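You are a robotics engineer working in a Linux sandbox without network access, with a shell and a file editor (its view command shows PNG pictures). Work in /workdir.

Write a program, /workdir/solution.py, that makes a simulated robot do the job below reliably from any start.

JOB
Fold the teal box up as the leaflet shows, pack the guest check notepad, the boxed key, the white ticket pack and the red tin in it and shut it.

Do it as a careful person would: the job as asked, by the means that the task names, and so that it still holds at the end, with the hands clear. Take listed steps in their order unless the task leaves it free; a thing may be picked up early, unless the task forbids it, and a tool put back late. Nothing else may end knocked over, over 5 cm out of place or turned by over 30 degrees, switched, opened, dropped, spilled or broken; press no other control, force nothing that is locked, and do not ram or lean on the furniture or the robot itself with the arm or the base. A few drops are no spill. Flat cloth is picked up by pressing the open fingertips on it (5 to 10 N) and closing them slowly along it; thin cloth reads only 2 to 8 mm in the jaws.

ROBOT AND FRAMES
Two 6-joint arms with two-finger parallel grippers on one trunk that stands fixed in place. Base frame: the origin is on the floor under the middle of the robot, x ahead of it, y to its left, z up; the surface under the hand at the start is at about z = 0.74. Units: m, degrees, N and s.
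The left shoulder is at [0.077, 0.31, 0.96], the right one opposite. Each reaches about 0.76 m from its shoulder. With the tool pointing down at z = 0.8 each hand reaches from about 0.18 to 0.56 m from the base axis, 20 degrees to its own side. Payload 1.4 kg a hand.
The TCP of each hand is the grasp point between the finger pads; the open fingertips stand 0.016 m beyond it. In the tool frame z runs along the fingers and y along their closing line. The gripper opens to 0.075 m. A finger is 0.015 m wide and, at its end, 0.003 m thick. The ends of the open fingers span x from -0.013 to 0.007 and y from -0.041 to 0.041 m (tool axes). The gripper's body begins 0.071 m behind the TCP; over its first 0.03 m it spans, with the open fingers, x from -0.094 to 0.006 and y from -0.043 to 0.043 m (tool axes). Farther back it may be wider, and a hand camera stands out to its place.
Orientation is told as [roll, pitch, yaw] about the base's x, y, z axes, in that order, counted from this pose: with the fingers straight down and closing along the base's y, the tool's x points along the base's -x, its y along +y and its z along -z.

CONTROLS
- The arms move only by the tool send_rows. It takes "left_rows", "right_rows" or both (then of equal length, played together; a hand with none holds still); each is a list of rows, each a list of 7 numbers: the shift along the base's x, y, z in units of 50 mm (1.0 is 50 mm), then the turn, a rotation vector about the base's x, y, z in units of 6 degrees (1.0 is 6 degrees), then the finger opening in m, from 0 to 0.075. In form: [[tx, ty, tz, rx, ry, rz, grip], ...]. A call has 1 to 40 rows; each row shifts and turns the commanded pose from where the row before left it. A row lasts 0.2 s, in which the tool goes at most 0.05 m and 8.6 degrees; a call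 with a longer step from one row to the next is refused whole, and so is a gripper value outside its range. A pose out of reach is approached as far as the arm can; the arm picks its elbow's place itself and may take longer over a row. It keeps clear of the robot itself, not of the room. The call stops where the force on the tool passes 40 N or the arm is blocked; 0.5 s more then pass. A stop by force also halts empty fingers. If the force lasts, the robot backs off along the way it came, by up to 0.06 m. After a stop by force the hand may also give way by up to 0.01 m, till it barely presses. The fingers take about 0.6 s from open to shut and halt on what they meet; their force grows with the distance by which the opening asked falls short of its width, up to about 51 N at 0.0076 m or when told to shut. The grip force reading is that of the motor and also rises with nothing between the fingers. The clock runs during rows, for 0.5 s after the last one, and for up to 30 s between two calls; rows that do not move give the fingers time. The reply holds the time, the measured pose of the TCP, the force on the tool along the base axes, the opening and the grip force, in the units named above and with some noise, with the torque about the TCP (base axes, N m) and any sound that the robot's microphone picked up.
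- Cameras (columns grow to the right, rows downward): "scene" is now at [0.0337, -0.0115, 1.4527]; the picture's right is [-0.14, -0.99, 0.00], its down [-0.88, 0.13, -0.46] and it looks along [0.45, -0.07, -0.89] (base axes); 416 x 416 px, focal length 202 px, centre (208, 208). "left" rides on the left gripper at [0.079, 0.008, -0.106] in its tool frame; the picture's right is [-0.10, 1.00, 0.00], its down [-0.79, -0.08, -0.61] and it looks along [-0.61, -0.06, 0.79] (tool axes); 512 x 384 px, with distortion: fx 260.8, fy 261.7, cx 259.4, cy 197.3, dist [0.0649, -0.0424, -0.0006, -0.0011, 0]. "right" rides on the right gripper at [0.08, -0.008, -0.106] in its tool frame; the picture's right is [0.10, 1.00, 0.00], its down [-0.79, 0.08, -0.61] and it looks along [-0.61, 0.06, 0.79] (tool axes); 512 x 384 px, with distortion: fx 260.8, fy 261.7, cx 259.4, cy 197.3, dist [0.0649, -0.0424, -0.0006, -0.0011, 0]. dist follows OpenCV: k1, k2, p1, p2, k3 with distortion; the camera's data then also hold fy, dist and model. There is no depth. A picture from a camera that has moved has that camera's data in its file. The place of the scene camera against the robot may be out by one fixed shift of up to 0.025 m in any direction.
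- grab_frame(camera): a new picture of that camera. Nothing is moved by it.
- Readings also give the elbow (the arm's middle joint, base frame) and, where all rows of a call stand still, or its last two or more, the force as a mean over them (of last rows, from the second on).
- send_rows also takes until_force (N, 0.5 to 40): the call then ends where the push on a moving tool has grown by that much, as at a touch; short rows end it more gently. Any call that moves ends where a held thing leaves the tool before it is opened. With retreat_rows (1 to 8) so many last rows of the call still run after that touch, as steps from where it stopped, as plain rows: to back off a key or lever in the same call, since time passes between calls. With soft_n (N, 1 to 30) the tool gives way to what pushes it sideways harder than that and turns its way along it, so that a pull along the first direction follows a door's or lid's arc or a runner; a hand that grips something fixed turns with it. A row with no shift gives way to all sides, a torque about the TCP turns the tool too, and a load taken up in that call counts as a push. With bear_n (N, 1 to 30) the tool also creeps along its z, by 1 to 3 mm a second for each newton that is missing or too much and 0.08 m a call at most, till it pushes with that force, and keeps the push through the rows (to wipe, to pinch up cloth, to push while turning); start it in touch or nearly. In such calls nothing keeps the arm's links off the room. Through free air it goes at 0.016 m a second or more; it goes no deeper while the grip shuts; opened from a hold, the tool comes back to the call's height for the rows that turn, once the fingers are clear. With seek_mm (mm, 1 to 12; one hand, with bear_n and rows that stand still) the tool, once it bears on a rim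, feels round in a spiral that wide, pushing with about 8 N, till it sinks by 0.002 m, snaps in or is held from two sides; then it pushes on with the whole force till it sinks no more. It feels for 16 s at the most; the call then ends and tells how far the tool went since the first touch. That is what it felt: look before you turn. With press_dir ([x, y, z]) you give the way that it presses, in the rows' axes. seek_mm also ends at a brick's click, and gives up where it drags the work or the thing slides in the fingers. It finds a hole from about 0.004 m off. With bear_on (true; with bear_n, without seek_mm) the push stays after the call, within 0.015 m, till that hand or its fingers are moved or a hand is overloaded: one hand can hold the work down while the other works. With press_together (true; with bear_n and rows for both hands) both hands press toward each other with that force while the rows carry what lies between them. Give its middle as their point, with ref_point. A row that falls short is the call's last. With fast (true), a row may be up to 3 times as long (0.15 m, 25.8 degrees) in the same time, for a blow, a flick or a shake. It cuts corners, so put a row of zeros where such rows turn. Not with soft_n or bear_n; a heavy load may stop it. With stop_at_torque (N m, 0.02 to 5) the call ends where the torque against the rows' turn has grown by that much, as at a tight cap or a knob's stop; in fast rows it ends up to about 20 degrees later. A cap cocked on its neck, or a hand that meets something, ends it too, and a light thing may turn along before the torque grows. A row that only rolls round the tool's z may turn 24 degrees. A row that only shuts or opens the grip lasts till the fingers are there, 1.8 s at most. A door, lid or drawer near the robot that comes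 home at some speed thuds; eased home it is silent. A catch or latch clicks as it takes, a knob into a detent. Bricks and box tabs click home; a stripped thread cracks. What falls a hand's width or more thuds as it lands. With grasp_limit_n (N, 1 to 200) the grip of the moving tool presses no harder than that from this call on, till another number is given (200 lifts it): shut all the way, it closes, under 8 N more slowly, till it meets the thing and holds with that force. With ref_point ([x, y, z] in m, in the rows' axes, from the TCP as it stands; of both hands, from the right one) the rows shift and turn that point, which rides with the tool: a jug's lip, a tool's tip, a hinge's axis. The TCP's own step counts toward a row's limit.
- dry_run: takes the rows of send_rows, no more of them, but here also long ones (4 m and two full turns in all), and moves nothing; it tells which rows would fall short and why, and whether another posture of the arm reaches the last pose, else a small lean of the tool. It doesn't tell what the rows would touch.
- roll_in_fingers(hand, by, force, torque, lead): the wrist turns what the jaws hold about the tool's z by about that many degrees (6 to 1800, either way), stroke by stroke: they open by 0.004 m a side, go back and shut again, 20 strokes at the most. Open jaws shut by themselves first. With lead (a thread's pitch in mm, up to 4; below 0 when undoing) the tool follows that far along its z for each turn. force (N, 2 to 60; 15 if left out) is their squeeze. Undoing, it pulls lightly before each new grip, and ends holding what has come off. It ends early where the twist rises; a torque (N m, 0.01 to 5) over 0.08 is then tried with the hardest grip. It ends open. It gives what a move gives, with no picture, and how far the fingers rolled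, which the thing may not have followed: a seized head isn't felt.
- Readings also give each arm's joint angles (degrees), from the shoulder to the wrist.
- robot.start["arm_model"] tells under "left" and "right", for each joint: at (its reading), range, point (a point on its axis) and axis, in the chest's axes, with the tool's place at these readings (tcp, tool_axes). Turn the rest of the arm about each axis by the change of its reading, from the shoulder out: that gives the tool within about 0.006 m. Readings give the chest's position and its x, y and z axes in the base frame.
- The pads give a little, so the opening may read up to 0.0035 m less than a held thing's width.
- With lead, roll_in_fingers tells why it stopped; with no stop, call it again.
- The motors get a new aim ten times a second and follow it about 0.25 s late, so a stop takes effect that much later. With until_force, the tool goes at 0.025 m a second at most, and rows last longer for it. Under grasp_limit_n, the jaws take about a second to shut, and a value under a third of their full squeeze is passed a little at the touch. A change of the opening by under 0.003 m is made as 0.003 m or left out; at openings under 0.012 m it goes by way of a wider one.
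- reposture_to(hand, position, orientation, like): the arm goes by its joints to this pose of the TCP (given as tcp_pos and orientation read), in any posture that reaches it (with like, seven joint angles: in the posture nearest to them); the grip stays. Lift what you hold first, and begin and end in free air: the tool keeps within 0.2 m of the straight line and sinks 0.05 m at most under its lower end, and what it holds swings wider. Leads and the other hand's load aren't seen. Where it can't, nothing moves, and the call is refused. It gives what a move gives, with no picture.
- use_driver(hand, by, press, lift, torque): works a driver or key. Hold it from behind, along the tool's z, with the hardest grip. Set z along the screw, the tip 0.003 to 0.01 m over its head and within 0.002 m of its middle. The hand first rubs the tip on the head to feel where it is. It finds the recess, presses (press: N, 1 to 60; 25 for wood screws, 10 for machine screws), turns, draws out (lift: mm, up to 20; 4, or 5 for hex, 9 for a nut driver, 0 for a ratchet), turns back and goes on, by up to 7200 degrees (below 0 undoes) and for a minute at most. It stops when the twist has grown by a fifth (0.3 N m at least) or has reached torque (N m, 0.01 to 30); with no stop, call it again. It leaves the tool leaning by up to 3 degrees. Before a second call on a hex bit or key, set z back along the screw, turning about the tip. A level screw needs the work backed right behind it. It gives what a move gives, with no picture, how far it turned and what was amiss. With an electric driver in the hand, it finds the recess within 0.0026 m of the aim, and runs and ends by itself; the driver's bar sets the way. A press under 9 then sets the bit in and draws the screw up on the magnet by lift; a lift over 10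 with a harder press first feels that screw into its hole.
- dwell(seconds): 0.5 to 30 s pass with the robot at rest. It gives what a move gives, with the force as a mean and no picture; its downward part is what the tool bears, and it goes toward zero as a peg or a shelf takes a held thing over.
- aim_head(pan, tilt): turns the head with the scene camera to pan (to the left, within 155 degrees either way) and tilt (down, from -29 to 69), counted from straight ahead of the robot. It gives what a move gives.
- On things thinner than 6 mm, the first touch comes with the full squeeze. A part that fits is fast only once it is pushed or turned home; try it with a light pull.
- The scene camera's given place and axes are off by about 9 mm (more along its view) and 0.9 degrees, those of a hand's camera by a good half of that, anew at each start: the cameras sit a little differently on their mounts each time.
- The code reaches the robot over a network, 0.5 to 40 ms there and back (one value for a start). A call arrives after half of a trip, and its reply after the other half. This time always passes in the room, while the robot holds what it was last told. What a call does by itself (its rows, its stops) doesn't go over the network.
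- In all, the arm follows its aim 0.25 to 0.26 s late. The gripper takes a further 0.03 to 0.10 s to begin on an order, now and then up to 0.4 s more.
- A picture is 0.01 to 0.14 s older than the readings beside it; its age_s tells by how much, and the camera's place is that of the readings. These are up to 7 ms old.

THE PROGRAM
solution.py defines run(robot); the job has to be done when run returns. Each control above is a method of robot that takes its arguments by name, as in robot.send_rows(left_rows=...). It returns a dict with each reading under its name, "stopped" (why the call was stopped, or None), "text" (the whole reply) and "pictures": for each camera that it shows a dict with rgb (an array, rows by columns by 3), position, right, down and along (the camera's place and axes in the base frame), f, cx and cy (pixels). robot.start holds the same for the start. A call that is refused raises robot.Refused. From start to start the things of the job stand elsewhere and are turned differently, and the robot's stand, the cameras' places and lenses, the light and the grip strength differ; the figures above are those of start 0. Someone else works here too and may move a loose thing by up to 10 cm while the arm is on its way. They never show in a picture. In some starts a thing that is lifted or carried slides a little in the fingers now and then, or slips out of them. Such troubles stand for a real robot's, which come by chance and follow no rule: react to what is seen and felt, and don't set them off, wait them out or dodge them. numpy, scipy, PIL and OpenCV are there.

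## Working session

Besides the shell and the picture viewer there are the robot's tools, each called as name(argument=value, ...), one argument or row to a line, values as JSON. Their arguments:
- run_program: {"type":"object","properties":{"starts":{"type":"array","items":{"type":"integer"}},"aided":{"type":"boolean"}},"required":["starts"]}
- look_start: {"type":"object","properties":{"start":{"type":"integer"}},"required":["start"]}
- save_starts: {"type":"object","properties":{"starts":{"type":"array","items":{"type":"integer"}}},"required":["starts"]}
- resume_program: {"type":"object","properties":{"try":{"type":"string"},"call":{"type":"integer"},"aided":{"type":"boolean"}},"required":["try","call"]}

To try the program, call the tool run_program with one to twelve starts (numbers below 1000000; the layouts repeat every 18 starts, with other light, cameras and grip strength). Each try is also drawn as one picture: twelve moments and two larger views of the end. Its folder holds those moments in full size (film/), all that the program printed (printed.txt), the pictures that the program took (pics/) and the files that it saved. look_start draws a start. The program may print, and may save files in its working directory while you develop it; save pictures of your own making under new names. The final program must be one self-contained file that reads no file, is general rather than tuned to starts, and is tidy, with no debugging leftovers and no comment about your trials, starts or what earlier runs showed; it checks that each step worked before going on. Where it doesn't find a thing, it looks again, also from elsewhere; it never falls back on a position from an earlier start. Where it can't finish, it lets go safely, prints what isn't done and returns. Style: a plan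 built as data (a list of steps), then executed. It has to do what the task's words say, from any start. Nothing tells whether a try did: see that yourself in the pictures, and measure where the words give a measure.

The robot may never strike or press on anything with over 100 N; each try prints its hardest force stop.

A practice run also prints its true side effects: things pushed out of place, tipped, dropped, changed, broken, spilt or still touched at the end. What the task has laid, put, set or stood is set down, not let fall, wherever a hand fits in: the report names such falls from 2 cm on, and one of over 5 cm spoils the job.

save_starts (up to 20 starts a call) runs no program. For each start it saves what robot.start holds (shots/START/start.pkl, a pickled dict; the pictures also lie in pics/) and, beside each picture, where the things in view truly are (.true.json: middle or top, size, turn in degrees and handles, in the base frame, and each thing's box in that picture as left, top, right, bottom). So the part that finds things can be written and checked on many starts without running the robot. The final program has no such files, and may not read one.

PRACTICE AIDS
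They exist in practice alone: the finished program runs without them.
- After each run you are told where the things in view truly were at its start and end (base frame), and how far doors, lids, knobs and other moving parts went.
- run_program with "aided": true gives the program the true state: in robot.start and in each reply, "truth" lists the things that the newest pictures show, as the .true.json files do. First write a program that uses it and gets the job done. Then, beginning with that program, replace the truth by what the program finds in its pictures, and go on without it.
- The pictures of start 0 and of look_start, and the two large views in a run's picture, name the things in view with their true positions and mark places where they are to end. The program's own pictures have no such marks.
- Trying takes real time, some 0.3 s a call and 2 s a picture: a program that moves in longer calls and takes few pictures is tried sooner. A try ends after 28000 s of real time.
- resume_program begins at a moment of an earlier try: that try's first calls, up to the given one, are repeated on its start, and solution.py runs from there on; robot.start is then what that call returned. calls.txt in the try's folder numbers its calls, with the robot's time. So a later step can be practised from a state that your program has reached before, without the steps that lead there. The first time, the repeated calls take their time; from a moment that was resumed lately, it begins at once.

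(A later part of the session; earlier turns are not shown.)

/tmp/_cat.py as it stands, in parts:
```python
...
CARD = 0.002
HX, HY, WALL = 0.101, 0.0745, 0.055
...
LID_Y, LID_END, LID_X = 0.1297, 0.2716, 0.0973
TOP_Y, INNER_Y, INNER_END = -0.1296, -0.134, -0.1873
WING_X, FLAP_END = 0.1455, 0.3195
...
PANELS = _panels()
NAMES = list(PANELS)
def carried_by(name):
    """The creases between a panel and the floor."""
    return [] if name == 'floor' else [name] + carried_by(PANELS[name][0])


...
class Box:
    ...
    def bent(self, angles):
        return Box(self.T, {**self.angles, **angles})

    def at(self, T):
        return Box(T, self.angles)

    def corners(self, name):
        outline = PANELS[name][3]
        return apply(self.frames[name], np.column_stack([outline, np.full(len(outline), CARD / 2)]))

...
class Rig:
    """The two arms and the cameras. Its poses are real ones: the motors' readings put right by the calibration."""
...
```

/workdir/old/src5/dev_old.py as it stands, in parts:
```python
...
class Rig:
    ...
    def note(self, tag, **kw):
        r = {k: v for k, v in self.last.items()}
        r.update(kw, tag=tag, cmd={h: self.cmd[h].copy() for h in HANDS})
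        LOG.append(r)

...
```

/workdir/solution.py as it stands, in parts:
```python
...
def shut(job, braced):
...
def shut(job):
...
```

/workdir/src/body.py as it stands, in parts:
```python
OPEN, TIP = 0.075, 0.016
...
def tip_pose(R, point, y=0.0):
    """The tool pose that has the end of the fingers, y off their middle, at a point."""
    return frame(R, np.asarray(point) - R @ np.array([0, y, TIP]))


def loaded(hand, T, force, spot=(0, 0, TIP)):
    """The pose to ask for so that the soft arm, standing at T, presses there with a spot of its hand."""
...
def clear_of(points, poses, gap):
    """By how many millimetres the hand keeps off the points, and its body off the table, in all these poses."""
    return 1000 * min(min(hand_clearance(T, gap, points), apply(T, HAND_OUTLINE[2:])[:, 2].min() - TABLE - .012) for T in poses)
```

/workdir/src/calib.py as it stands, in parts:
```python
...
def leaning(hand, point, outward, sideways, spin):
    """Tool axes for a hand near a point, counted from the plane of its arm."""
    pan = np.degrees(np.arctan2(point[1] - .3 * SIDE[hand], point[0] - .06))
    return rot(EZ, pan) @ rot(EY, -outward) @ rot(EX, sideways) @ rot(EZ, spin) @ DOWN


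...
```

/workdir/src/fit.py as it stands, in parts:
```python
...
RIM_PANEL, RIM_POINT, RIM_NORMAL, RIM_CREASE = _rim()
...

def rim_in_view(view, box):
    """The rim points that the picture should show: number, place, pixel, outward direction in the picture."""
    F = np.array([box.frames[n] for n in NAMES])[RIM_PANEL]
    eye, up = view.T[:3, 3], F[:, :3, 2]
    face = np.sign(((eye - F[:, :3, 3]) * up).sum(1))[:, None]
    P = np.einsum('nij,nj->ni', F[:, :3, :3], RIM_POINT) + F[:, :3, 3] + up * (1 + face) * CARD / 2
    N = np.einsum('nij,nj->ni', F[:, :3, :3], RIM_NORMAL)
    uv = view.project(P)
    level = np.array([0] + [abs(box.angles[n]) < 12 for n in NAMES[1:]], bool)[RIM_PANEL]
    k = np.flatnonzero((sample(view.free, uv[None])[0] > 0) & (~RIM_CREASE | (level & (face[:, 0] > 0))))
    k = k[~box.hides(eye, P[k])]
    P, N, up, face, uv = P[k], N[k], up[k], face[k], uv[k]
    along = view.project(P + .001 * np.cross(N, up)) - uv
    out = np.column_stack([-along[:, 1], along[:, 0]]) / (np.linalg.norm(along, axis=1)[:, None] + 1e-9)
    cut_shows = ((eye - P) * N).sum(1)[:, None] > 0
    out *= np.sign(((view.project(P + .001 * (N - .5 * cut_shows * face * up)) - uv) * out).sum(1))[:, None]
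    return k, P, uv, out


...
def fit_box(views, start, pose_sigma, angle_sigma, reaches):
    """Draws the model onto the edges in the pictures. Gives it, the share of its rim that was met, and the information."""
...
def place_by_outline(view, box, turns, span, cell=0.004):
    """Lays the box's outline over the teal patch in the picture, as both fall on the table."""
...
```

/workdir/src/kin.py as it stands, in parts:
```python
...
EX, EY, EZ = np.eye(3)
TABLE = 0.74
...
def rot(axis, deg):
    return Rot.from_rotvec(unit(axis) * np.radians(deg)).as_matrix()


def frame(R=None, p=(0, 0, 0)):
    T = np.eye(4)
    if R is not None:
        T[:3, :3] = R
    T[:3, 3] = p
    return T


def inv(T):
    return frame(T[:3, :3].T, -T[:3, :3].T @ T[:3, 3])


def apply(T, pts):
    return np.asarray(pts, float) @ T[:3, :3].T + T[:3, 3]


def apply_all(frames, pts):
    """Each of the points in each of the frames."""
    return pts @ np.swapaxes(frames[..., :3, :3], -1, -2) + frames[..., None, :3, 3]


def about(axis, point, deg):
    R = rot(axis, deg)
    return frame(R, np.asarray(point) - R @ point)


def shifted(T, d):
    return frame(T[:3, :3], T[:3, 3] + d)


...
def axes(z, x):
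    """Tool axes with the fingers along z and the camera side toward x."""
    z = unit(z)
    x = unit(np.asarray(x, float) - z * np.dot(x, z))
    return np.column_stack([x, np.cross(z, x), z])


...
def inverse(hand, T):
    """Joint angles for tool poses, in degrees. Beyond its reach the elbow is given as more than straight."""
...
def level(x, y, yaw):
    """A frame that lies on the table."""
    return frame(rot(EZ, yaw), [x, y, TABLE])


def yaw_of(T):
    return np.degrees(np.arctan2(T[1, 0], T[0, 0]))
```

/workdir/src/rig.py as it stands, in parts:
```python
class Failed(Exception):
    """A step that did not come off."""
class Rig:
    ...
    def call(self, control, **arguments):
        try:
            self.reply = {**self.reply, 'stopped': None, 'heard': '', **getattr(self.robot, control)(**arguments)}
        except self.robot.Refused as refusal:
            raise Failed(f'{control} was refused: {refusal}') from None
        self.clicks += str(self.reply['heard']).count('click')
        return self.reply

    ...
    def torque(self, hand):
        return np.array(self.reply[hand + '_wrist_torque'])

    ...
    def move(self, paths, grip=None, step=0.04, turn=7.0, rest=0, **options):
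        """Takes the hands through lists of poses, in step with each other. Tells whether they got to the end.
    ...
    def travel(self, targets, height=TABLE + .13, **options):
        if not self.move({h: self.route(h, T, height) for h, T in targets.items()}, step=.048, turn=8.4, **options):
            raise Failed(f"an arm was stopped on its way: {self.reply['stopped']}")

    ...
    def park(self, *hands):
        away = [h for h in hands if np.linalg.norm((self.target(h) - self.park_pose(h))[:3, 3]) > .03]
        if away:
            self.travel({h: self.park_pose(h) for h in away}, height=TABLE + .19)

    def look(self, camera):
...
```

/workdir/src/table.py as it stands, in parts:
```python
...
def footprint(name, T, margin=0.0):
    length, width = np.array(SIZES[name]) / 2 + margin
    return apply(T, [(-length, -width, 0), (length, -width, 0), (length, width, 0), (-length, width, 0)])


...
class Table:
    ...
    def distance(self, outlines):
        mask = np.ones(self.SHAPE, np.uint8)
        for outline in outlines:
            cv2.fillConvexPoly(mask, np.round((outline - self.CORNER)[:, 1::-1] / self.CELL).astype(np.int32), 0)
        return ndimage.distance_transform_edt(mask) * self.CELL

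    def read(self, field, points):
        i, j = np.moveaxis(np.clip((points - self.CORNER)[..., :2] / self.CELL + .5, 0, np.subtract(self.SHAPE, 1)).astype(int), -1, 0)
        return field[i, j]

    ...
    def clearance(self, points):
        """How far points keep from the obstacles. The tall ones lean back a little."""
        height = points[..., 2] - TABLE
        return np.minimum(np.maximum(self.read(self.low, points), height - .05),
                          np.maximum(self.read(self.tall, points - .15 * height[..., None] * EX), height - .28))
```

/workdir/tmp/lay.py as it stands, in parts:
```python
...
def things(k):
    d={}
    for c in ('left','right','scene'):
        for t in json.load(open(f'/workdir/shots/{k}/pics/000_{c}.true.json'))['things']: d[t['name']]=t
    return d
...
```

```bash
cd /workdir; python3 - <<'E'
s=open('src/fit.py').read()
s=s.replace('''def rim_in_view(''','''def rim_points(box, names=NAMES, above=-1.0):
    """Where the rims of these panels are, as far as they are higher over the table than that."""
    F = np.array([box.frames[n] for n in NAMES])[RIM_PANEL]
    P = np.einsum('nij,nj->ni', F[:, :3, :3], RIM_POINT) + F[:, :3, 3]
    return P[np.isin(RIM_PANEL, [NAMES.index(n) for n in names]) & (P[:, 2] > TABLE + above)]


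def rim_in_view(''',1)
open('src/fit.py','w').write(s)
E
cat > src/job.py <<'E'


HERE = np.eye(4)[None]
SPAN = {'side': WALL, 'front': WALL, 'inner': INNER_Y - INNER_END, 'wing': WING_X - LID_X, 'flap': FLAP_END - LID_END}


def crease_frame(box, name, along=0.0):
    """Axes on a crease: x the way its panel points when flat, y along the crease, z off the panel it hangs on."""
    parent, point, axis, _ = PANELS[name]
    return box.frames[parent] @ frame(np.column_stack([np.cross(EZ, axis), -axis, EZ]), point + along * np.abs(axis))


def polar(radius, degrees):
    return radius * np.array([np.cos(np.radians(degrees)), np.sin(np.radians(degrees))])


class Stance:
    """The right hand over a crease, its jaws closing across it. Places are (outward, up) from the crease;
    side tells how far outward of the jaws' middle the fingertip lies that is meant."""

    def __init__(self, box, name, along, slant, flip):
        self.name, self.along, self.slant, self.flip = name, along, slant, flip
        self.length = SPAN[name.rstrip('+-')]
        self.anchor(box)

    def anchor(self, box):
        self.K = crease_frame(box, self.name, self.along)

    def point(self, place):
        return apply(self.K, [place[0], 0, place[1]])

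    def pose(self, lean, place, side=0.0):
        R = self.K[:3, :3] @ rot(EY, -lean) @ rot(EX, self.slant) @ axes(-EZ, self.flip * EY)
        return tip_pose(R, self.point(place), self.flip * side)

    def pressing(self, force, lean, place, side=0.0, spot=None):
        outward, up = (0, -force) if np.isscalar(force) else force
        spot = (0, self.flip * side, TIP) if spot is None else spot
        return loaded('right', self.pose(lean, place, side), self.K[:3, :3] @ [outward, 0, up], spot)

    def spanning(self, inner, outer):
        """Lean, place and opening that put the two fingertips at these places."""
        apart = np.subtract(outer, inner)
        return np.degrees(np.arctan2(apart[1], apart[0])), inner + apart / 2, min(np.linalg.norm(apart), OPEN)

    def tip(self, rig, side=0.0):
        return apply(inv(self.K) @ rig.pose('right'), [0, self.flip * side, TIP])[::2]

    def lean(self, rig):
        return self.spanning(self.tip(rig), self.tip(rig, .01))[0]


class Way:
    """One way of doing something: the hand, the poses that decide it, how awkward it is, how far the hand
    keeps off the card, and the points that it presses on, of which the first has to have the table under it."""

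    def __init__(self, how, hand, poses, cost=0.0, room=np.inf, rests=()):
        self.how, self.hand, self.cost, self.room = how, hand, cost, room
        self.poses, self.rests = np.array(poses), np.array(rests)


class Job:
    """The robot, and what it knows of the box and the things."""

    def __init__(self, robot):
        self.rig = Rig(robot)
        self.box, self.doubts = None, []
        self.mats, self.things = {}, {}

    def right(self, path=(), gap=None, **options):
        """A move of the right hand alone."""
        return self.rig.move({'right': path} if len(path) else {}, None if gap is None else {'right': gap}, **options)

    def holds_card(self, least=.0005, most=.004):
        return least < self.rig.gap('right') < most

    def expect(self, angles, *doubts):
        """Notes how the creases should stand after what comes next, and how they may stand instead."""
        self.box, self.doubts = self.box.bent(angles), doubts

    def observe(self, *cameras):
        """Finds the box again from the head and from these hands, and settles the doubts about its creases."""
        views = [self.rig.look(camera) for camera in ('scene', *cameras)]
        loose = set().union(*self.doubts)
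        sigma = {n: 8 if n in loose else 3 if abs(angle) > 3 else .5 for n, angle in self.box.angles.items()}

        def fitted(start):
            return fit_box(views, start, (.015, .015, .0015, .4, .4, 5), sigma, (20, 14, 10, 7, 5, 4, 3, 3))[:2]

        states = [self.box.bent(angles) for angles in ({}, *self.doubts)]
        for turn, span in ((12, .05), (45, .15)):
            starts = [self.box] + [place_by_outline(views[0], state, range(-turn, turn + 1, 3), span)[0] for state in (states[0], states[-1])]
            near, _ = max(map(fitted, starts), key=lambda fit: fit[1])
            fits = [fitted(state.at(near.T)) for state in states]
            best = int(np.argmax([share + .03 * (k == 0) for k, (_, share) in enumerate(fits)]))
            box, share = fits[best]
            note('observe', self, cameras, fits, best)
            if share > .42:
                seen = {n: box.angles[n] for n in loose} if best else {}
                self.box, self.doubts = self.box.bent(seen).at(level(*box.T[:2, 3], yaw_of(box.T))), ()
                return
        raise Failed('the box does not look as it should')

    def merit(self, way, moves=HERE):
        """How good a way is after each of these moves of what it works on. It is far below zero where it cannot be done."""
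        poses = moves[:, None] @ way.poses
        room, cost = np.minimum(self.rig.room(way.hand, poses).min(1), way.room), way.cost
        if len(way.rests):
            inset = 1000 * self.rig.table.inset(apply_all(moves, way.rests))
            room, cost = np.minimum(room, inset[:, 0]), cost + 4 * (inset.min(1) < 0)
        stretch = np.maximum(60 - inverse(way.hand, poses)[..., 2].min(1), 0)
        return np.minimum(room, 12) - cost - stretch / 5 - 100 * (room < 0)

    def choose(self, ways, what):
        way = max(ways, key=lambda way: self.merit(way)[0], default=None)
        note('choose', self, what, way)
        if way is None or self.merit(way)[0] < -50:
            raise Failed(f'no hand gets at {what}')
        return way.how

    def places(self, yaws):
        """Places for the box on the free part of the table."""
        front = self.rig.table.front
        places = np.array([level(x, y, yaw) for x in np.arange(front + .06, front + .28, .015)
                           for y in np.arange(-.46, -.15, .02) for yaw in yaws])
        return places[self.lying_room(places) > 0]

    def rims_at(self, places):
        return apply_all(places @ inv(self.box.T), rim_points(self.box)[::3])

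    def lying_room(self, places):
        """By how many millimetres the box would keep off the obstacles at these places, and far enough on the table."""
        table = self.rig.table
        floor = apply_all(places @ inv(self.box.T), self.box.corners('floor'))
        return 1000 * np.minimum(table.clearance(self.rims_at(places)).min(1) - .008, table.inset(floor).min(1) + .04)

    def loose_things(self):
        """The things that are not in the box."""
        return {name: T for name, T in self.things.items() if not inside(self.box, name, T)}


def slide_path(start, goal):
    """The box's places on a straight slide. It turns so that its lid never points away from the robot."""
    first, last = ((yaw_of(T) + 80) % 360 - 80 for T in (start, goal))
    count = int(max(abs(last - first) / 8, np.linalg.norm(goal[:3, 3] - start[:3, 3]) / .03)) + 2
    return np.array([level(x, y, yaw) for x, y, yaw in np.linspace([*start[:2, 3], first], [*goal[:2, 3], last], count)])


def handle_ways(box):
    for name, slant, flip in itertools.product(('side-', 'side+'), (0, 15, -15), (1, -1)):
        if box.angles[name] > 60:
            s = Stance(box, name, 0, slant, flip)
            yield Way(s, 'right', [s.pose(0, (0, .03)), s.pose(0, (0, .11))], abs(slant) / 5)


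def slide(job, goal):
    """Takes the box by a side wall and slides it to a place, or as far toward it as one grip allows."""
    rig, path = job.rig, slide_path(job.box.T, goal)
    rig.park('left')
    clear_away(job, path)
    moves = path @ inv(job.box.T)
    merits = {way: np.minimum.accumulate(job.merit(way, moves)) for way in handle_ways(job.box)}
    count = max((np.sum(merit > -50) for merit in merits.values()), default=0)
    if count < 2:
        raise Failed('no hand gets at a wall to slide the box by')
    way = max(merits, key=lambda way: merits[way][count - 1])
    note('slide', job, way, path[count - 1])
    rig.travel({'right': way.poses[1]}, grip={'right': .04}, height=TABLE + .19, rest=1)
    job.observe('right')
    way.how.anchor(job.box)
    job.right([way.how.pose(0, (0, .03))], step=.025, rest=1)
    job.right(gap=0, grasp_limit_n=200, rest=2)
    if not job.holds_card():
        raise Failed('the side wall is not between the fingers')
    job.right(moves[1:count] @ way.poses[0], step=.015, turn=4, rest=2)
    job.box = job.box.at(path[count - 1])
    job.right(gap=.035, rest=1)
    job.right([moves[count - 1] @ way.poses[1]], rest=2)
    job.observe('right')


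def arrange(job, *needs):
    """Sees to it that the box lies where each need, a list of ways, can be met well, with no thing in the way."""
    origin, needs = inv(job.box.T), [[way for way in need if way.room > 0] for need in needs]

    def worth(places):
        merit = np.min([np.max([job.merit(way, places @ origin) for way in need], 0) for need in needs], 0)
        apart = job.rig.table.distance([footprint(name, T) for name, T in job.loose_things().items()])
        crowded = job.rig.table.read(apart, job.rims_at(places)).min(1) < .02
        return np.minimum(merit, 9) + np.clip(job.lying_room(places), -20, 15) / 5 - 3 * crowded

    places = job.places(range(-30, 46, 5))
    worths = worth(places)
    for _ in range(5):
        moves = inv(job.box.T) @ places
        gains = worths - worth(job.box.T[None]) - 2.5 - 8 * np.linalg.norm(moves[:, :2, 3], axis=1) - np.arccos(np.clip(moves[:, 0, 0], -1, 1))
        note('arrange', job, worth(job.box.T[None]), worths, gains, places)
        if gains.max() < 0:
            break
        slide(job, places[gains.argmax()])
    clear_away(job, job.box.T[None])


def turn_lid_left(job):
    """A box that lies with its lid to the right is first turned crosswise, with the lid toward the robot."""
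    for _ in range(3):
        if abs(yaw_of(job.box.T)) < 105:
            return
        places = job.places([90])
        rooms = [min(job.lying_room(slide_path(job.box.T, place)[2:]).min(), 15) for place in places]
        inset = job.rig.table.inset(places[:, :3, 3])
        slide(job, places[np.argmax(rooms - 100 * abs(inset - .14) - 40 * abs(places[:, 1, 3] + .28))])
    raise Failed('the box would not turn round')
E
cat > src/fold.py <<'E'


SIDES = ('side-', 'side+')
EARS = ('front ear+', 'back ear+', 'back ear-', 'front ear-')
HEEL = np.array([-.06, 0, -.055])

# For each kind of panel: where along its crease it may be taken, how far it is bent and how far the hand leans for that.
# The flap is left well short of square, since its spring against the front wall is what keeps the lid shut.
FOLDS = {'side': ((0, -.02, .02), 150, 38), 'inner': ((0, -.015, .015, -.034, .034), 90, 0),
         'wing': ((.215, .205, .225), 150, 38), 'flap': ((0, .02, -.02, .04), 106, 16)}


def set_after(bend):
    """The angle that a crease springs back to after it was held bent that far."""
    return .635 * bend - 6.3


def panel_ways(box, name, pry_lean, also=lambda s: []):
    places, _, lean = FOLDS[name.rstrip('+-')]
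    others = rim_points(box, [n for n in NAMES if name not in carried_by(n)], .012)
    for along, slant, flip in itertools.product(places, (0, -15, 15, -30, 30), (1, -1)):
        s = Stance(box, name, along, slant, flip)
        wide = [s.pose(-2, (.025, 0)), s.pose(pry_lean, (-.01, 0), -OPEN / 2), s.pose(0, (.025, .07))]
        narrow = [s.pose(lean, polar(.035, 90 + lean)), s.pose(0, (0, .11))]
        room = min(clear_of(others, wide, OPEN), clear_of(others, narrow, .01))
        yield Way(s, 'right', wide + narrow + also(s), abs(slant) / 3 + 30 * abs(along - places[0]), room,
                  [s.point((-.012, 0)), s.point((.063, 0))])


def pry(job, s, most, tilt):
    """Bends a flat panel up a little: one fingertip holds the card down, the other lifts the panel by its cut edge.
    Tells whether the edge stayed on the fingertip for long enough."""
    rig, inside = job.rig, .012
    wide = min(OPEN, s.length + inside + .009)
    place, lean = np.array([-inside, CARD / 2]), -1.0
    for _ in range(3):
        job.right([s.pose(lean, (place[0], .012), -wide / 2)], wide)
        job.right([s.pose(lean, (place[0], 0), -wide / 2)], step=.006, rest=1)
        job.right([s.pressing(21, lean, place, -wide / 2)], step=.02)
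        trace(job, s, 'press')
        miss = s.tip(rig, -wide / 2)[0] + inside
        if abs(miss) < .0035:
            break
        place[0] -= .8 * miss
    for _ in range(4):
        on_outer = np.dot(rig.torque('right'), s.K[:3, 1]) < 0
        if not on_outer and s.lean(rig) < tilt:
            break
        lean += .5 if on_outer else -.7
        job.right([s.pressing(21, lean, place, -wide / 2)])
    job.right([s.pressing(21, lean, place, -wide / 2 + .001)], 0, grasp_limit_n=13, rest=3)
    trace(job, s, 'pinch')
    gap, caught = rig.gap('right'), []
    place = (s.tip(rig, -gap / 2)[0], CARD / 2)
    for limit, leans in ((12, range(2, 19, 4)), (11, range(22, most + 1, 4))):
        job.right([s.pressing(21, lean, place, -gap / 2) for lean in leans], grasp_limit_n=limit)
        trace(job, s, 'leant')
        caught.append(rig.gap('right') > s.length - .008)
    easing = [s.pressing(force, share * most, place, -OPEN / 2) for force, share in ((10, .8), (5, .6), (2, .4), (0, .2))]
    job.right(easing + [s.pose(0, (-inside, z), -OPEN / 2) for z in (.01, .06)], OPEN, rest=1)
    return caught[0]


def hover(job, s):
    job.rig.travel({'right': s.pose(0, (.025, .06))}, grip={'right': OPEN}, height=TABLE + .14, rest=2)
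    job.observe('right')
    s.anchor(job.box)


def lift_edge(job, s, lean):
    """Pries a panel till its edge stays clear of the table."""
    for tilt in (.2, -.4, .6, -.8, .2, -.4):
        hover(job, s)
        if pry(job, s, lean, tilt):
            return job.expect({s.name: 13})
    raise Failed(f'the {s.name} would not come off the table')


def climb(job, s):
    """Shuts the jaws on a panel that stands up a little, rising with it till it is upright between them."""
    depth = s.length * np.sin(np.radians(min(job.box.angles[s.name] + 2, 24))) + .001
    gaps = np.array([s.length - .008, .036, .028, .021, .015, .009, 0])
    path = [s.pressing(6, 0, polar(s.length, np.degrees(np.arctan2(depth, gap))) - (0, depth), gap / 2) for gap in gaps]
    job.right([s.pose(-1, (-.010, .01), -OPEN / 2)], step=.02)
    job.right([s.pressing(5, -1, (-.010, CARD / 2), -OPEN / 2)], step=.008, rest=1)
    job.right(path[:1], gaps[0], grasp_limit_n=200, rest=2)
    job.right(path[1:], gaps[1:], rest=1)
    for limit in (45, 200):
        job.right(gap=0, grasp_limit_n=limit)
    trace(job, s, 'climbed', True)
    return job.holds_card()


def take_panel(job, s, pry_lean):
    """Ends with the panel upright between the jaws."""
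    for attempt in range(4):
        if attempt or job.box.angles[s.name] < 10:
            lift_edge(job, s, pry_lean)
        for _ in range(2):
            hover(job, s)
            if climb(job, s):
                return
            job.right([s.pose(0, (.025, .06))], OPEN, rest=2)
    raise Failed(f'the fingers did not get hold of the {s.name}')


def bend(job, s, most, lean):
    """Bends the panel in the jaws far over, holds it there a while, and lets it spring back."""
    x, radius = s.tip(job.rig)
    s.K = s.K @ frame(None, [x, 0, 0])

    def bending(angle):
        tilt = min(angle - 90, lean, np.interp(angle, (145, 175), (38, 8)))
        beyond = np.radians(angle - 90 - tilt)
        gap = (s.length - radius) * np.sin(beyond) + .003 if beyond > .01 else 0
        return s.pressing(8, tilt, polar(radius, angle), gap / 2), gap

    job.right(*zip(*map(bending, np.r_[np.linspace(90, 90 + lean, 7)[1:], np.linspace(90 + lean, most, 5)[1:]])), rest=2)
    job.rig.call('dwell', seconds=8)
    trace(job, s, 'held', True)
    job.right([s.pose(min(a - 90, lean - 8), polar(radius + .002, a)) for a in np.linspace(most - 15, 90, 7)], .03)
    job.right([s.pose(0, (0, .11))], rest=2)


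def fold_panel(job, name):
    """Folds up a side, a wing or the flap."""
    _, most, lean = FOLDS[name.rstrip('+-')]
    wanted = set_after(most)
    if job.box.angles[name] > wanted - 15:
        return
    if any(job.box.angles[side] > 60 for side in SIDES):
        arrange(job, panel_ways(job.box, name, 30))
    job.rig.park('left')
    s = job.choose(panel_ways(job.box, name, 30), f'the {name}')
    take_panel(job, s, 30)
    job.expect({name: wanted}, {name: wanted - 30}, {name: 15})
    bend(job, s, most, lean)
    job.observe('right')
    if job.box.angles[name] < wanted - 15:
        raise Failed(f'the {name} did not stay up')


def fold_sides(job):
    """Folds up the side that is easier to get at; that is then the handle by which the box is laid ready for the other."""
    first, second = sorted(SIDES, key=lambda n: -job.box.angles[n] - max(job.merit(way)[0] for way in panel_ways(job.box, n, 30)))
    fold_panel(job, first)
    turn_lid_left(job)
    fold_panel(job, second)


def loosen_inner_wall(job):
    """Lifts the inner wall's edge off the table while no ears stand in the hand's way."""
    if job.box.angles['inner'] < 10:
        arrange(job, panel_ways(job.box, 'inner', 42))
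        lift_edge(job, job.choose(panel_ways(job.box, 'inner', 42), 'the inner wall'), 42)


def hold_ways(box):
    for x, pitch, spin in itertools.product((-.03, .03), (30, 40, 20), (-90, -60, 60, 90)):
        point = apply(box.T, [x, .26, CARD])
        T = tip_pose(leaning('left', point, pitch, 0, spin), point)
        yield Way(T, 'left', [T], abs(pitch - 30) / 5 + abs(abs(spin) - 90) / 30 + (x > 0), rests=[point])


def hold_down(job):
    """The left hand pins the lid to the table, unless it does so already."""
    rig = job.rig
    if rig.pose('left')[2, 3] > TABLE + .03 or rig.force('left')[2] < 8:
        T = job.choose(hold_ways(job.box), 'the lid')
        rig.travel({'left': shifted(T, .015 * EZ)}, grip={'left': 0}, height=TABLE + .10)
        rig.move({'left': [T]}, step=.006)
        rig.move({'left': [loaded('left', T, -18 * EZ)]}, step=.02, rest=1)


def ear_pose(box, name, angle, flip, up=0.0):
    K = crease_frame(box, name, np.sign(PANELS[name][3][0, 0]) * (HX + .033 + up))
    out, top = K[:3, :3] @ rot(EY, -angle) @ EX, K[:3, 1] * np.sign(K[2, 1])
    return tip_pose(axes(-top, flip * out), K[:3, 3] + out * (.035 + .004 * flip))


def ear_ways(box, name):
    return [Way(flip, 'right', [ear_pose(box, name, a, flip, up) for a in (0, 45, 90, 140) for up in (0, .07)]) for flip in (1, -1)]


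def fold_ear(job, name, most=140):
    rig, wanted = job.rig, set_after(most)
    flip = job.choose(ear_ways(job.box, name), f'the {name}')
    start = job.box.angles[name]

    def poses(angles, up=0.0):
        return [ear_pose(job.box, name, angle, flip, up) for angle in angles]

    rig.travel({'right': poses([start], .06)[0]}, grip={'right': .04}, height=TABLE + .10, rest=2)
    job.observe('right')
    job.right(poses([start], .06) + poses([start]), step=.03, rest=1)
    job.right(gap=0, grasp_limit_n=200, rest=2)
    if not job.holds_card():
        raise Failed(f'the {name} is not between the fingers')
    job.expect({name: wanted}, {name: 45}, {name: 10})
    job.right(poses(np.linspace(start, most, 19)[1:]), turn=8.4, rest=1)
    rig.call('dwell', seconds=8)
    job.right(poses(np.linspace(most, wanted, 9)[1:]), turn=8.4, rest=1)
    job.right(gap=.025, rest=1)
    job.right(poses([wanted], .07), rest=2)
    job.observe('right')
    if job.box.angles[name] < 60:
        raise Failed(f'the {name} did not stay turned in')


def fold_ears(job):
    ears = [name for name in EARS if job.box.angles[name] < 60]
    arrange(job, hold_ways(job.box), *(ear_ways(job.box, name) for name in ears))
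    hold_down(job)
    for name in ears:
        fold_ear(job, name)


def on_inner(front, inner, radius):
    """The place that far up the inner wall, with both walls' angles counted from the table."""
    return polar(WALL + .0044, front) + polar(radius, inner)


def raise_ways(box):
    def raised(s):
        return [Stance(box, 'front', s.along, s.slant, s.flip).pose(55, on_inner(88, 145, .038))]

    return panel_ways(box, 'inner', 22, raised)


def raise_front(job):
    """Pulls the front wall upright by the inner wall; both spring back half way."""
    s = job.choose(raise_ways(job.box), 'the inner wall')
    take_panel(job, s, 22)
    radius = s.tip(job.rig)[1]
    s = Stance(job.box, 'front', s.along, s.slant, s.flip)
    job.expect({'front': 42, 'top': 8, 'inner': 40}, {'front': 20}, {'front': 0, 'top': 0})
    way = [(5, 92), (15, 100), (30, 112), (45, 124), (60, 134), (75, 141), (88, 145)]
    job.right([s.pressing(polar(-3, f) + polar(f / 70, f + 90), w - 90, on_inner(f, w, radius)) for f, w in way], rest=2)
    job.rig.call('dwell', seconds=4)
    trace(job, s, 'raised', True)
    job.right([s.pose(w - 90, on_inner(f, w, radius)) for f, w in ((70, 122), (50, 100))])
    job.right(gap=.025, rest=1)
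    job.right([s.pose(10, on_inner(50, 100, .075)), s.pose(0, (.03, .15))], rest=2)
    job.observe('right')
    if job.box.angles['front'] < 28:
        raise Failed('the front wall did not come up')


def ridge_stance(box, flip):
    """The jaws astride the front wall, so slanted that the heel of the hand comes down on its ridge."""
    return Stance(box, 'front', .05 * flip, 25 * flip, flip)


def ridge_ways(box):
    return [Way(flip, 'right', [ridge_stance(box, flip).pose(0, (0, z)) for z in (0, .09)], flip > 0) for flip in (1, -1)]


def roll_ways(box):
    for way in ridge_ways(box):
        s = Stance(box, 'front', .01 * way.how, 0, way.how)
        yield Way(s, 'right', [*way.poses, s.pose(-35, (.07, .09)), s.pose(-45, (-.015, .06)), s.pose(0, (0, .02))], way.cost)


def roll_inner(job, s):
    """Pushes the front wall up against the ears and wipes the inner wall over them, till the double wall is between the jaws."""
    front, inner, gap = job.box.angles['front'], sum(job.box.angles[n] for n in ('front', 'top', 'inner')), .045

    def pushing(share, clear):
        f, w = front + share * (88 - front), inner + share * (148 - inner)
        return s.pose(-35, on_inner(f, w, .030) + polar(clear, w - 90), -gap / 2)

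    job.rig.travel({'right': shifted(pushing(0, .018), .02 * EZ)}, grip={'right': gap})
    job.right([pushing(0, .018)], step=.025)
    job.right([pushing(share, .004) for share in np.linspace(0, 1, 5)], step=.012, rest=1)
    trace(job, s, 'up', True)
    for angle, radius, force in ((160, .033, 1), (180, .036, 2), (200, .039, 3), (220, .042, 5), (235, .044, 6), (250, .045, 6), (260, .046, 5), (270, .047, 4)):
        tip = np.array([-.002, WALL + .003]) + polar(radius, angle) + polar(.002, angle - 90)
        lean, place, gap = s.spanning(tip, (.0015, min(.046, tip[1])))
        job.right([s.pressing((-1, -force), lean, place)], gap if angle < 270 else 0, step=.01, rest=1, grasp_limit_n=200)
    trace(job, s, 'rolled', True)


def press_ridge(job, s, x, inward, force, lean=0, height=.018):
    place = np.array([x, .058]) - polar(.058 - height, 90 + lean)
    job.right([s.pressing((-inward, -force), lean, place, spot=HEEL)], step=.01, turn=5, rest=2)
    trace(job, s, f'heel {force}', True)


def lock_inner(job, s):
    """Flattens the ridge with the heel of the hand, squeezes the double wall and presses it down till its tabs click."""
    rig = job.rig
    x, clicks = s.tip(rig)[0], rig.clicks
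    job.right([s.pose(0, (x, .028))], .020, rest=1)
    s = ridge_stance(job.box, s.flip)
    press_ridge(job, s, x + .002, 0, 0, -3, .03)
    for force in (25, 28, 30):
        press_ridge(job, s, x + .002, 0, 12, -3)
        press_ridge(job, s, x + .002, 6, force, -3)
        press_ridge(job, s, x, 0, 0, 0, .022)
        for limit in (12, 8):
            job.right(gap=0, grasp_limit_n=limit, rest=2)
        for inward, down in ((0, 8), (0, 15), (0, 28), (6, 30)):
            press_ridge(job, s, x, inward, down)
        job.right(gap=0, grasp_limit_n=200, rest=2)
        job.right([s.pose(0, (x, .03))], .02, rest=2)
        if rig.clicks >= clicks + 2:
            break
    job.right([s.pose(0, (-.002, z)) for z in (.045, .06, .09)], OPEN, step=.02, rest=2)


def fold_front(job):
    """Front wall up, inner wall rolled over the ears and clicked into the floor."""
    rig = job.rig
    if job.box.angles['front'] > 80:
        return
    arrange(job, hold_ways(job.box), raise_ways(job.box), roll_ways(job.box))
    hold_down(job)
    if job.box.angles['front'] < 28:
        raise_front(job)
    s = job.choose(roll_ways(job.box), 'the front wall')
    job.expect({}, {'front': 55, 'top': 45, 'inner': 65})
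    roll_inner(job, s)
    clicks = rig.clicks
    lock_inner(job, s)
    locked, sprung = {'front': 90, 'top': 88, 'inner': 92}, {'front': 55, 'top': 45, 'inner': 65}
    job.expect(*((locked, sprung) if rig.clicks > clicks else (sprung, locked)))
    job.observe('right')
    if job.box.angles['front'] < 80:
        raise Failed('the inner wall did not click home')


def tipped(box, angle):
    return box.T @ about(-EX, (0, HY, CARD / 2), angle) @ inv(box.T)


def tip_ways(box):
    lid, tray = rim_points(box, ('lid', 'flap', 'wing-', 'wing+')), rim_points(box, (*EARS, 'front', 'inner'))
    for name, along, slant, flip, most in itertools.product(SIDES, (0, -.007), (-30, -27, -18, 18, 27, 30), (1, -1), (88, 76)):
        s = Stance(box, name, along, slant, flip)
        T = s.pose(0, (0, .038))
        poses = [tipped(box, angle) @ T for angle in np.linspace(0, most, 5)]
        room = min(clear_of(tray, [T], .02), clear_of(lid, poses, .002))
        yield Way((s, most), 'right', poses + [shifted(T, .06 * EZ)], (88 - most) / 4 + (name == 'side+'), room, [apply(box.T, (-.05, HY, 0))])


def fold_back(job):
    """Creases the back wall by tipping the tray over toward the lid, which the table holds back."""
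    rig = job.rig
    if job.box.angles['back'] > 18:
        return
    arrange(job, tip_ways(job.box))
    s, most = job.choose(tip_ways(job.box), 'a side wall')
    rig.travel({'right': s.pose(0, (0, .09))}, grip={'right': .03}, height=TABLE + .12, rest=1)
    job.observe('right')
    s.anchor(job.box)
    job.right([s.pose(0, (0, z)) for z in (.09, .038)], step=.03, rest=1)
    job.right(gap=0, grasp_limit_n=200, rest=2)
    if not job.holds_card():
        raise Failed('the side wall is not between the fingers')
    T = rig.pose('right')
    path = [tipped(job.box, angle) @ T for angle in np.linspace(0, most, 13)]
    job.expect({'back': 34 - .6 * (88 - most)}, {'back': 0})
    job.right([loaded('right', P, -3 * EZ) for P in path[1:]], step=.02, rest=1)
    rig.call('dwell', seconds=10)
    trace(job, s, 'tipped', True)
    job.right(path[-2::-1], step=.02, rest=1)
    job.right(gap=.03, rest=2)
    job.right([shifted(T, .06 * EZ)])
    rig.park('right')
    job.observe()
    if job.box.angles['back'] < 18:
        raise Failed('the back wall did not come up')


def seat_ridge(job):
    """Presses the front wall's ridge down again, which tipping the tray works up a little."""
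    arrange(job, ridge_ways(job.box))
    flip = job.choose(ridge_ways(job.box), 'the front wall')
    job.rig.travel({'right': ridge_stance(job.box, flip).pose(0, (-.002, .08))}, grip={'right': .03}, height=TABLE + .19, rest=1)
    job.observe('right')
    s = ridge_stance(job.box, flip)
    for force, height in ((0, .07), (0, .032), (8, .018), (15, .018), (25, .018), (0, .032)):
        press_ridge(job, s, -.002, 0, force, 0, height)
    job.right([s.pose(0, (-.002, .09))], .04, rest=1)
    job.rig.park('right')
    job.observe()
E
grep -h "see\|raised\|behind\| up " runs/03[45]_start0/printed.txt | cut -c1-190 | head -12;  grep -h "see\|tilt\|back" runs/051_start0/printed.txt | cut -c1-190 | head -20
```

```text
  see #227 [ 0.417 -0.314] 0.3 share 0.39 err [  3 -26   0   0] front:90/52 top:93/29 inner:93/74 side-:87/88 side+:86/88
  see #231 [ 0.422 -0.279] -3.1 share 0.68 err [2 1 0 0] front:92/52 top:92/45 inner:92/68 side-:87/88 side+:86/89
  see #306 [ 0.413 -0.398] 2.7 share 0.8 err [0 4 0 0] flap:3/1 wing-:89/92
  see #315 [ 0.413 -0.396] 2.7 share 0.81 err [0 4 0 0] flap:5/14
   #317 flap back [-9  2 66  1] lean -0.2 gap 75.0 0.1 F [-1  0  6] 0.2  [0.411, -0.398]
  see #330 [ 0.411 -0.417] 2.7 share 0.74 err [1 3 0 0] flap:61/62
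  see #337 [ 0.424 -0.385] 23.0 share 0.69 err [0 0 0 0] side+:92/89
   #343 side- tilt 29.333333333333332 [ 0 69  1 69] lean -2.1 gap 1.2 51.1 F [0 2 4] -0.0 top:84 inner:96 back:21 [0.414, -0.367]
    {'centre': [0.414, -0.367, 0.783], 'yaw': 22.0, 'tilt': 27}
   #345 side- tilt 58.666666666666664 [-2 82  0 81] lean -1.6 gap 1.2 51.0 F [0 0 6] -0.0 top:78 inner:101 back:56 back ear-:87 back ear+:87 [0.405, -0.342]
    {'centre': [0.405, -0.342, 0.805], 'yaw': 23.0, 'tilt': 56}
   #347 side- tilt 88.0 [-1 77  0 77] lean -0.8 gap 1.2 51.2 F [1 0 5] 0.0 top:78 inner:101 back:88 back ear-:90 back ear+:90 [0.395, -0.313]
    {'centre': [0.395, -0.313, 0.817], 'yaw': 23.0, 'tilt': 88}
   #351 side- back [ 0 37  1 37] lean -0.9 gap 1.2 51.0 F [ 0 -1  1] -0.1 top:78 inner:101 back:35 back ear-:88 back ear+:85 [0.42, -0.381]
  see #355 [ 0.424 -0.382] 23.1 share 0.71 err [-1  0  0  0] top:90/78 inner:92/101 back:34/35 lid:-2/-1 back ear-:84/88 back ear+:81/85
  see #371 [ 0.424 -0.38 ] 23.0 share 0.65 err [0 2 0 0] top:79/87 inner:103/92 side-:92/89 side+:93/89
   #376 front push 1 [-277  126 -204  144] lean 14.0 gap 75.0 0.1 F [0 1 0] 0.0 back:42 [0.43, -0.393]
   #378 front push 2 [-219  159 -147  178] lean 14.3 gap 75.0 0.2 F [-1  1  0] -0.0 back:52 back ear+:87 [0.443, -0.421]
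   #380 front push 3 [-147  176  -73  187] lean 8.6 gap 75.0 0.1 F [-2  0  1] 0.1 back:60 lid:4 back ear+:88 [0.458, -0.462]
   #382 front push 4 [-100  162  -26  165] lean 2.7 gap 75.0 0.0 F [-1  0  3] 0.1 back:22 lid:71 [0.458, -0.462]
   #384 front push 5 [-79 149  -4 145] lean -2.9 gap 75.0 0.1 F [-3  0  6] 0.2 back:12 lid:91 back ear-:95 back ear+:93 [0.458, -0.462]
   #386 front push 6 [-75 140  -1 127] lean -10.0 gap 75.0 0.2 F [-2 -1  2] 0.0 back:2 lid:104 wing-:103 back ear-:116 wing+:107 back ear+:109 [0.458, -0.462]
```

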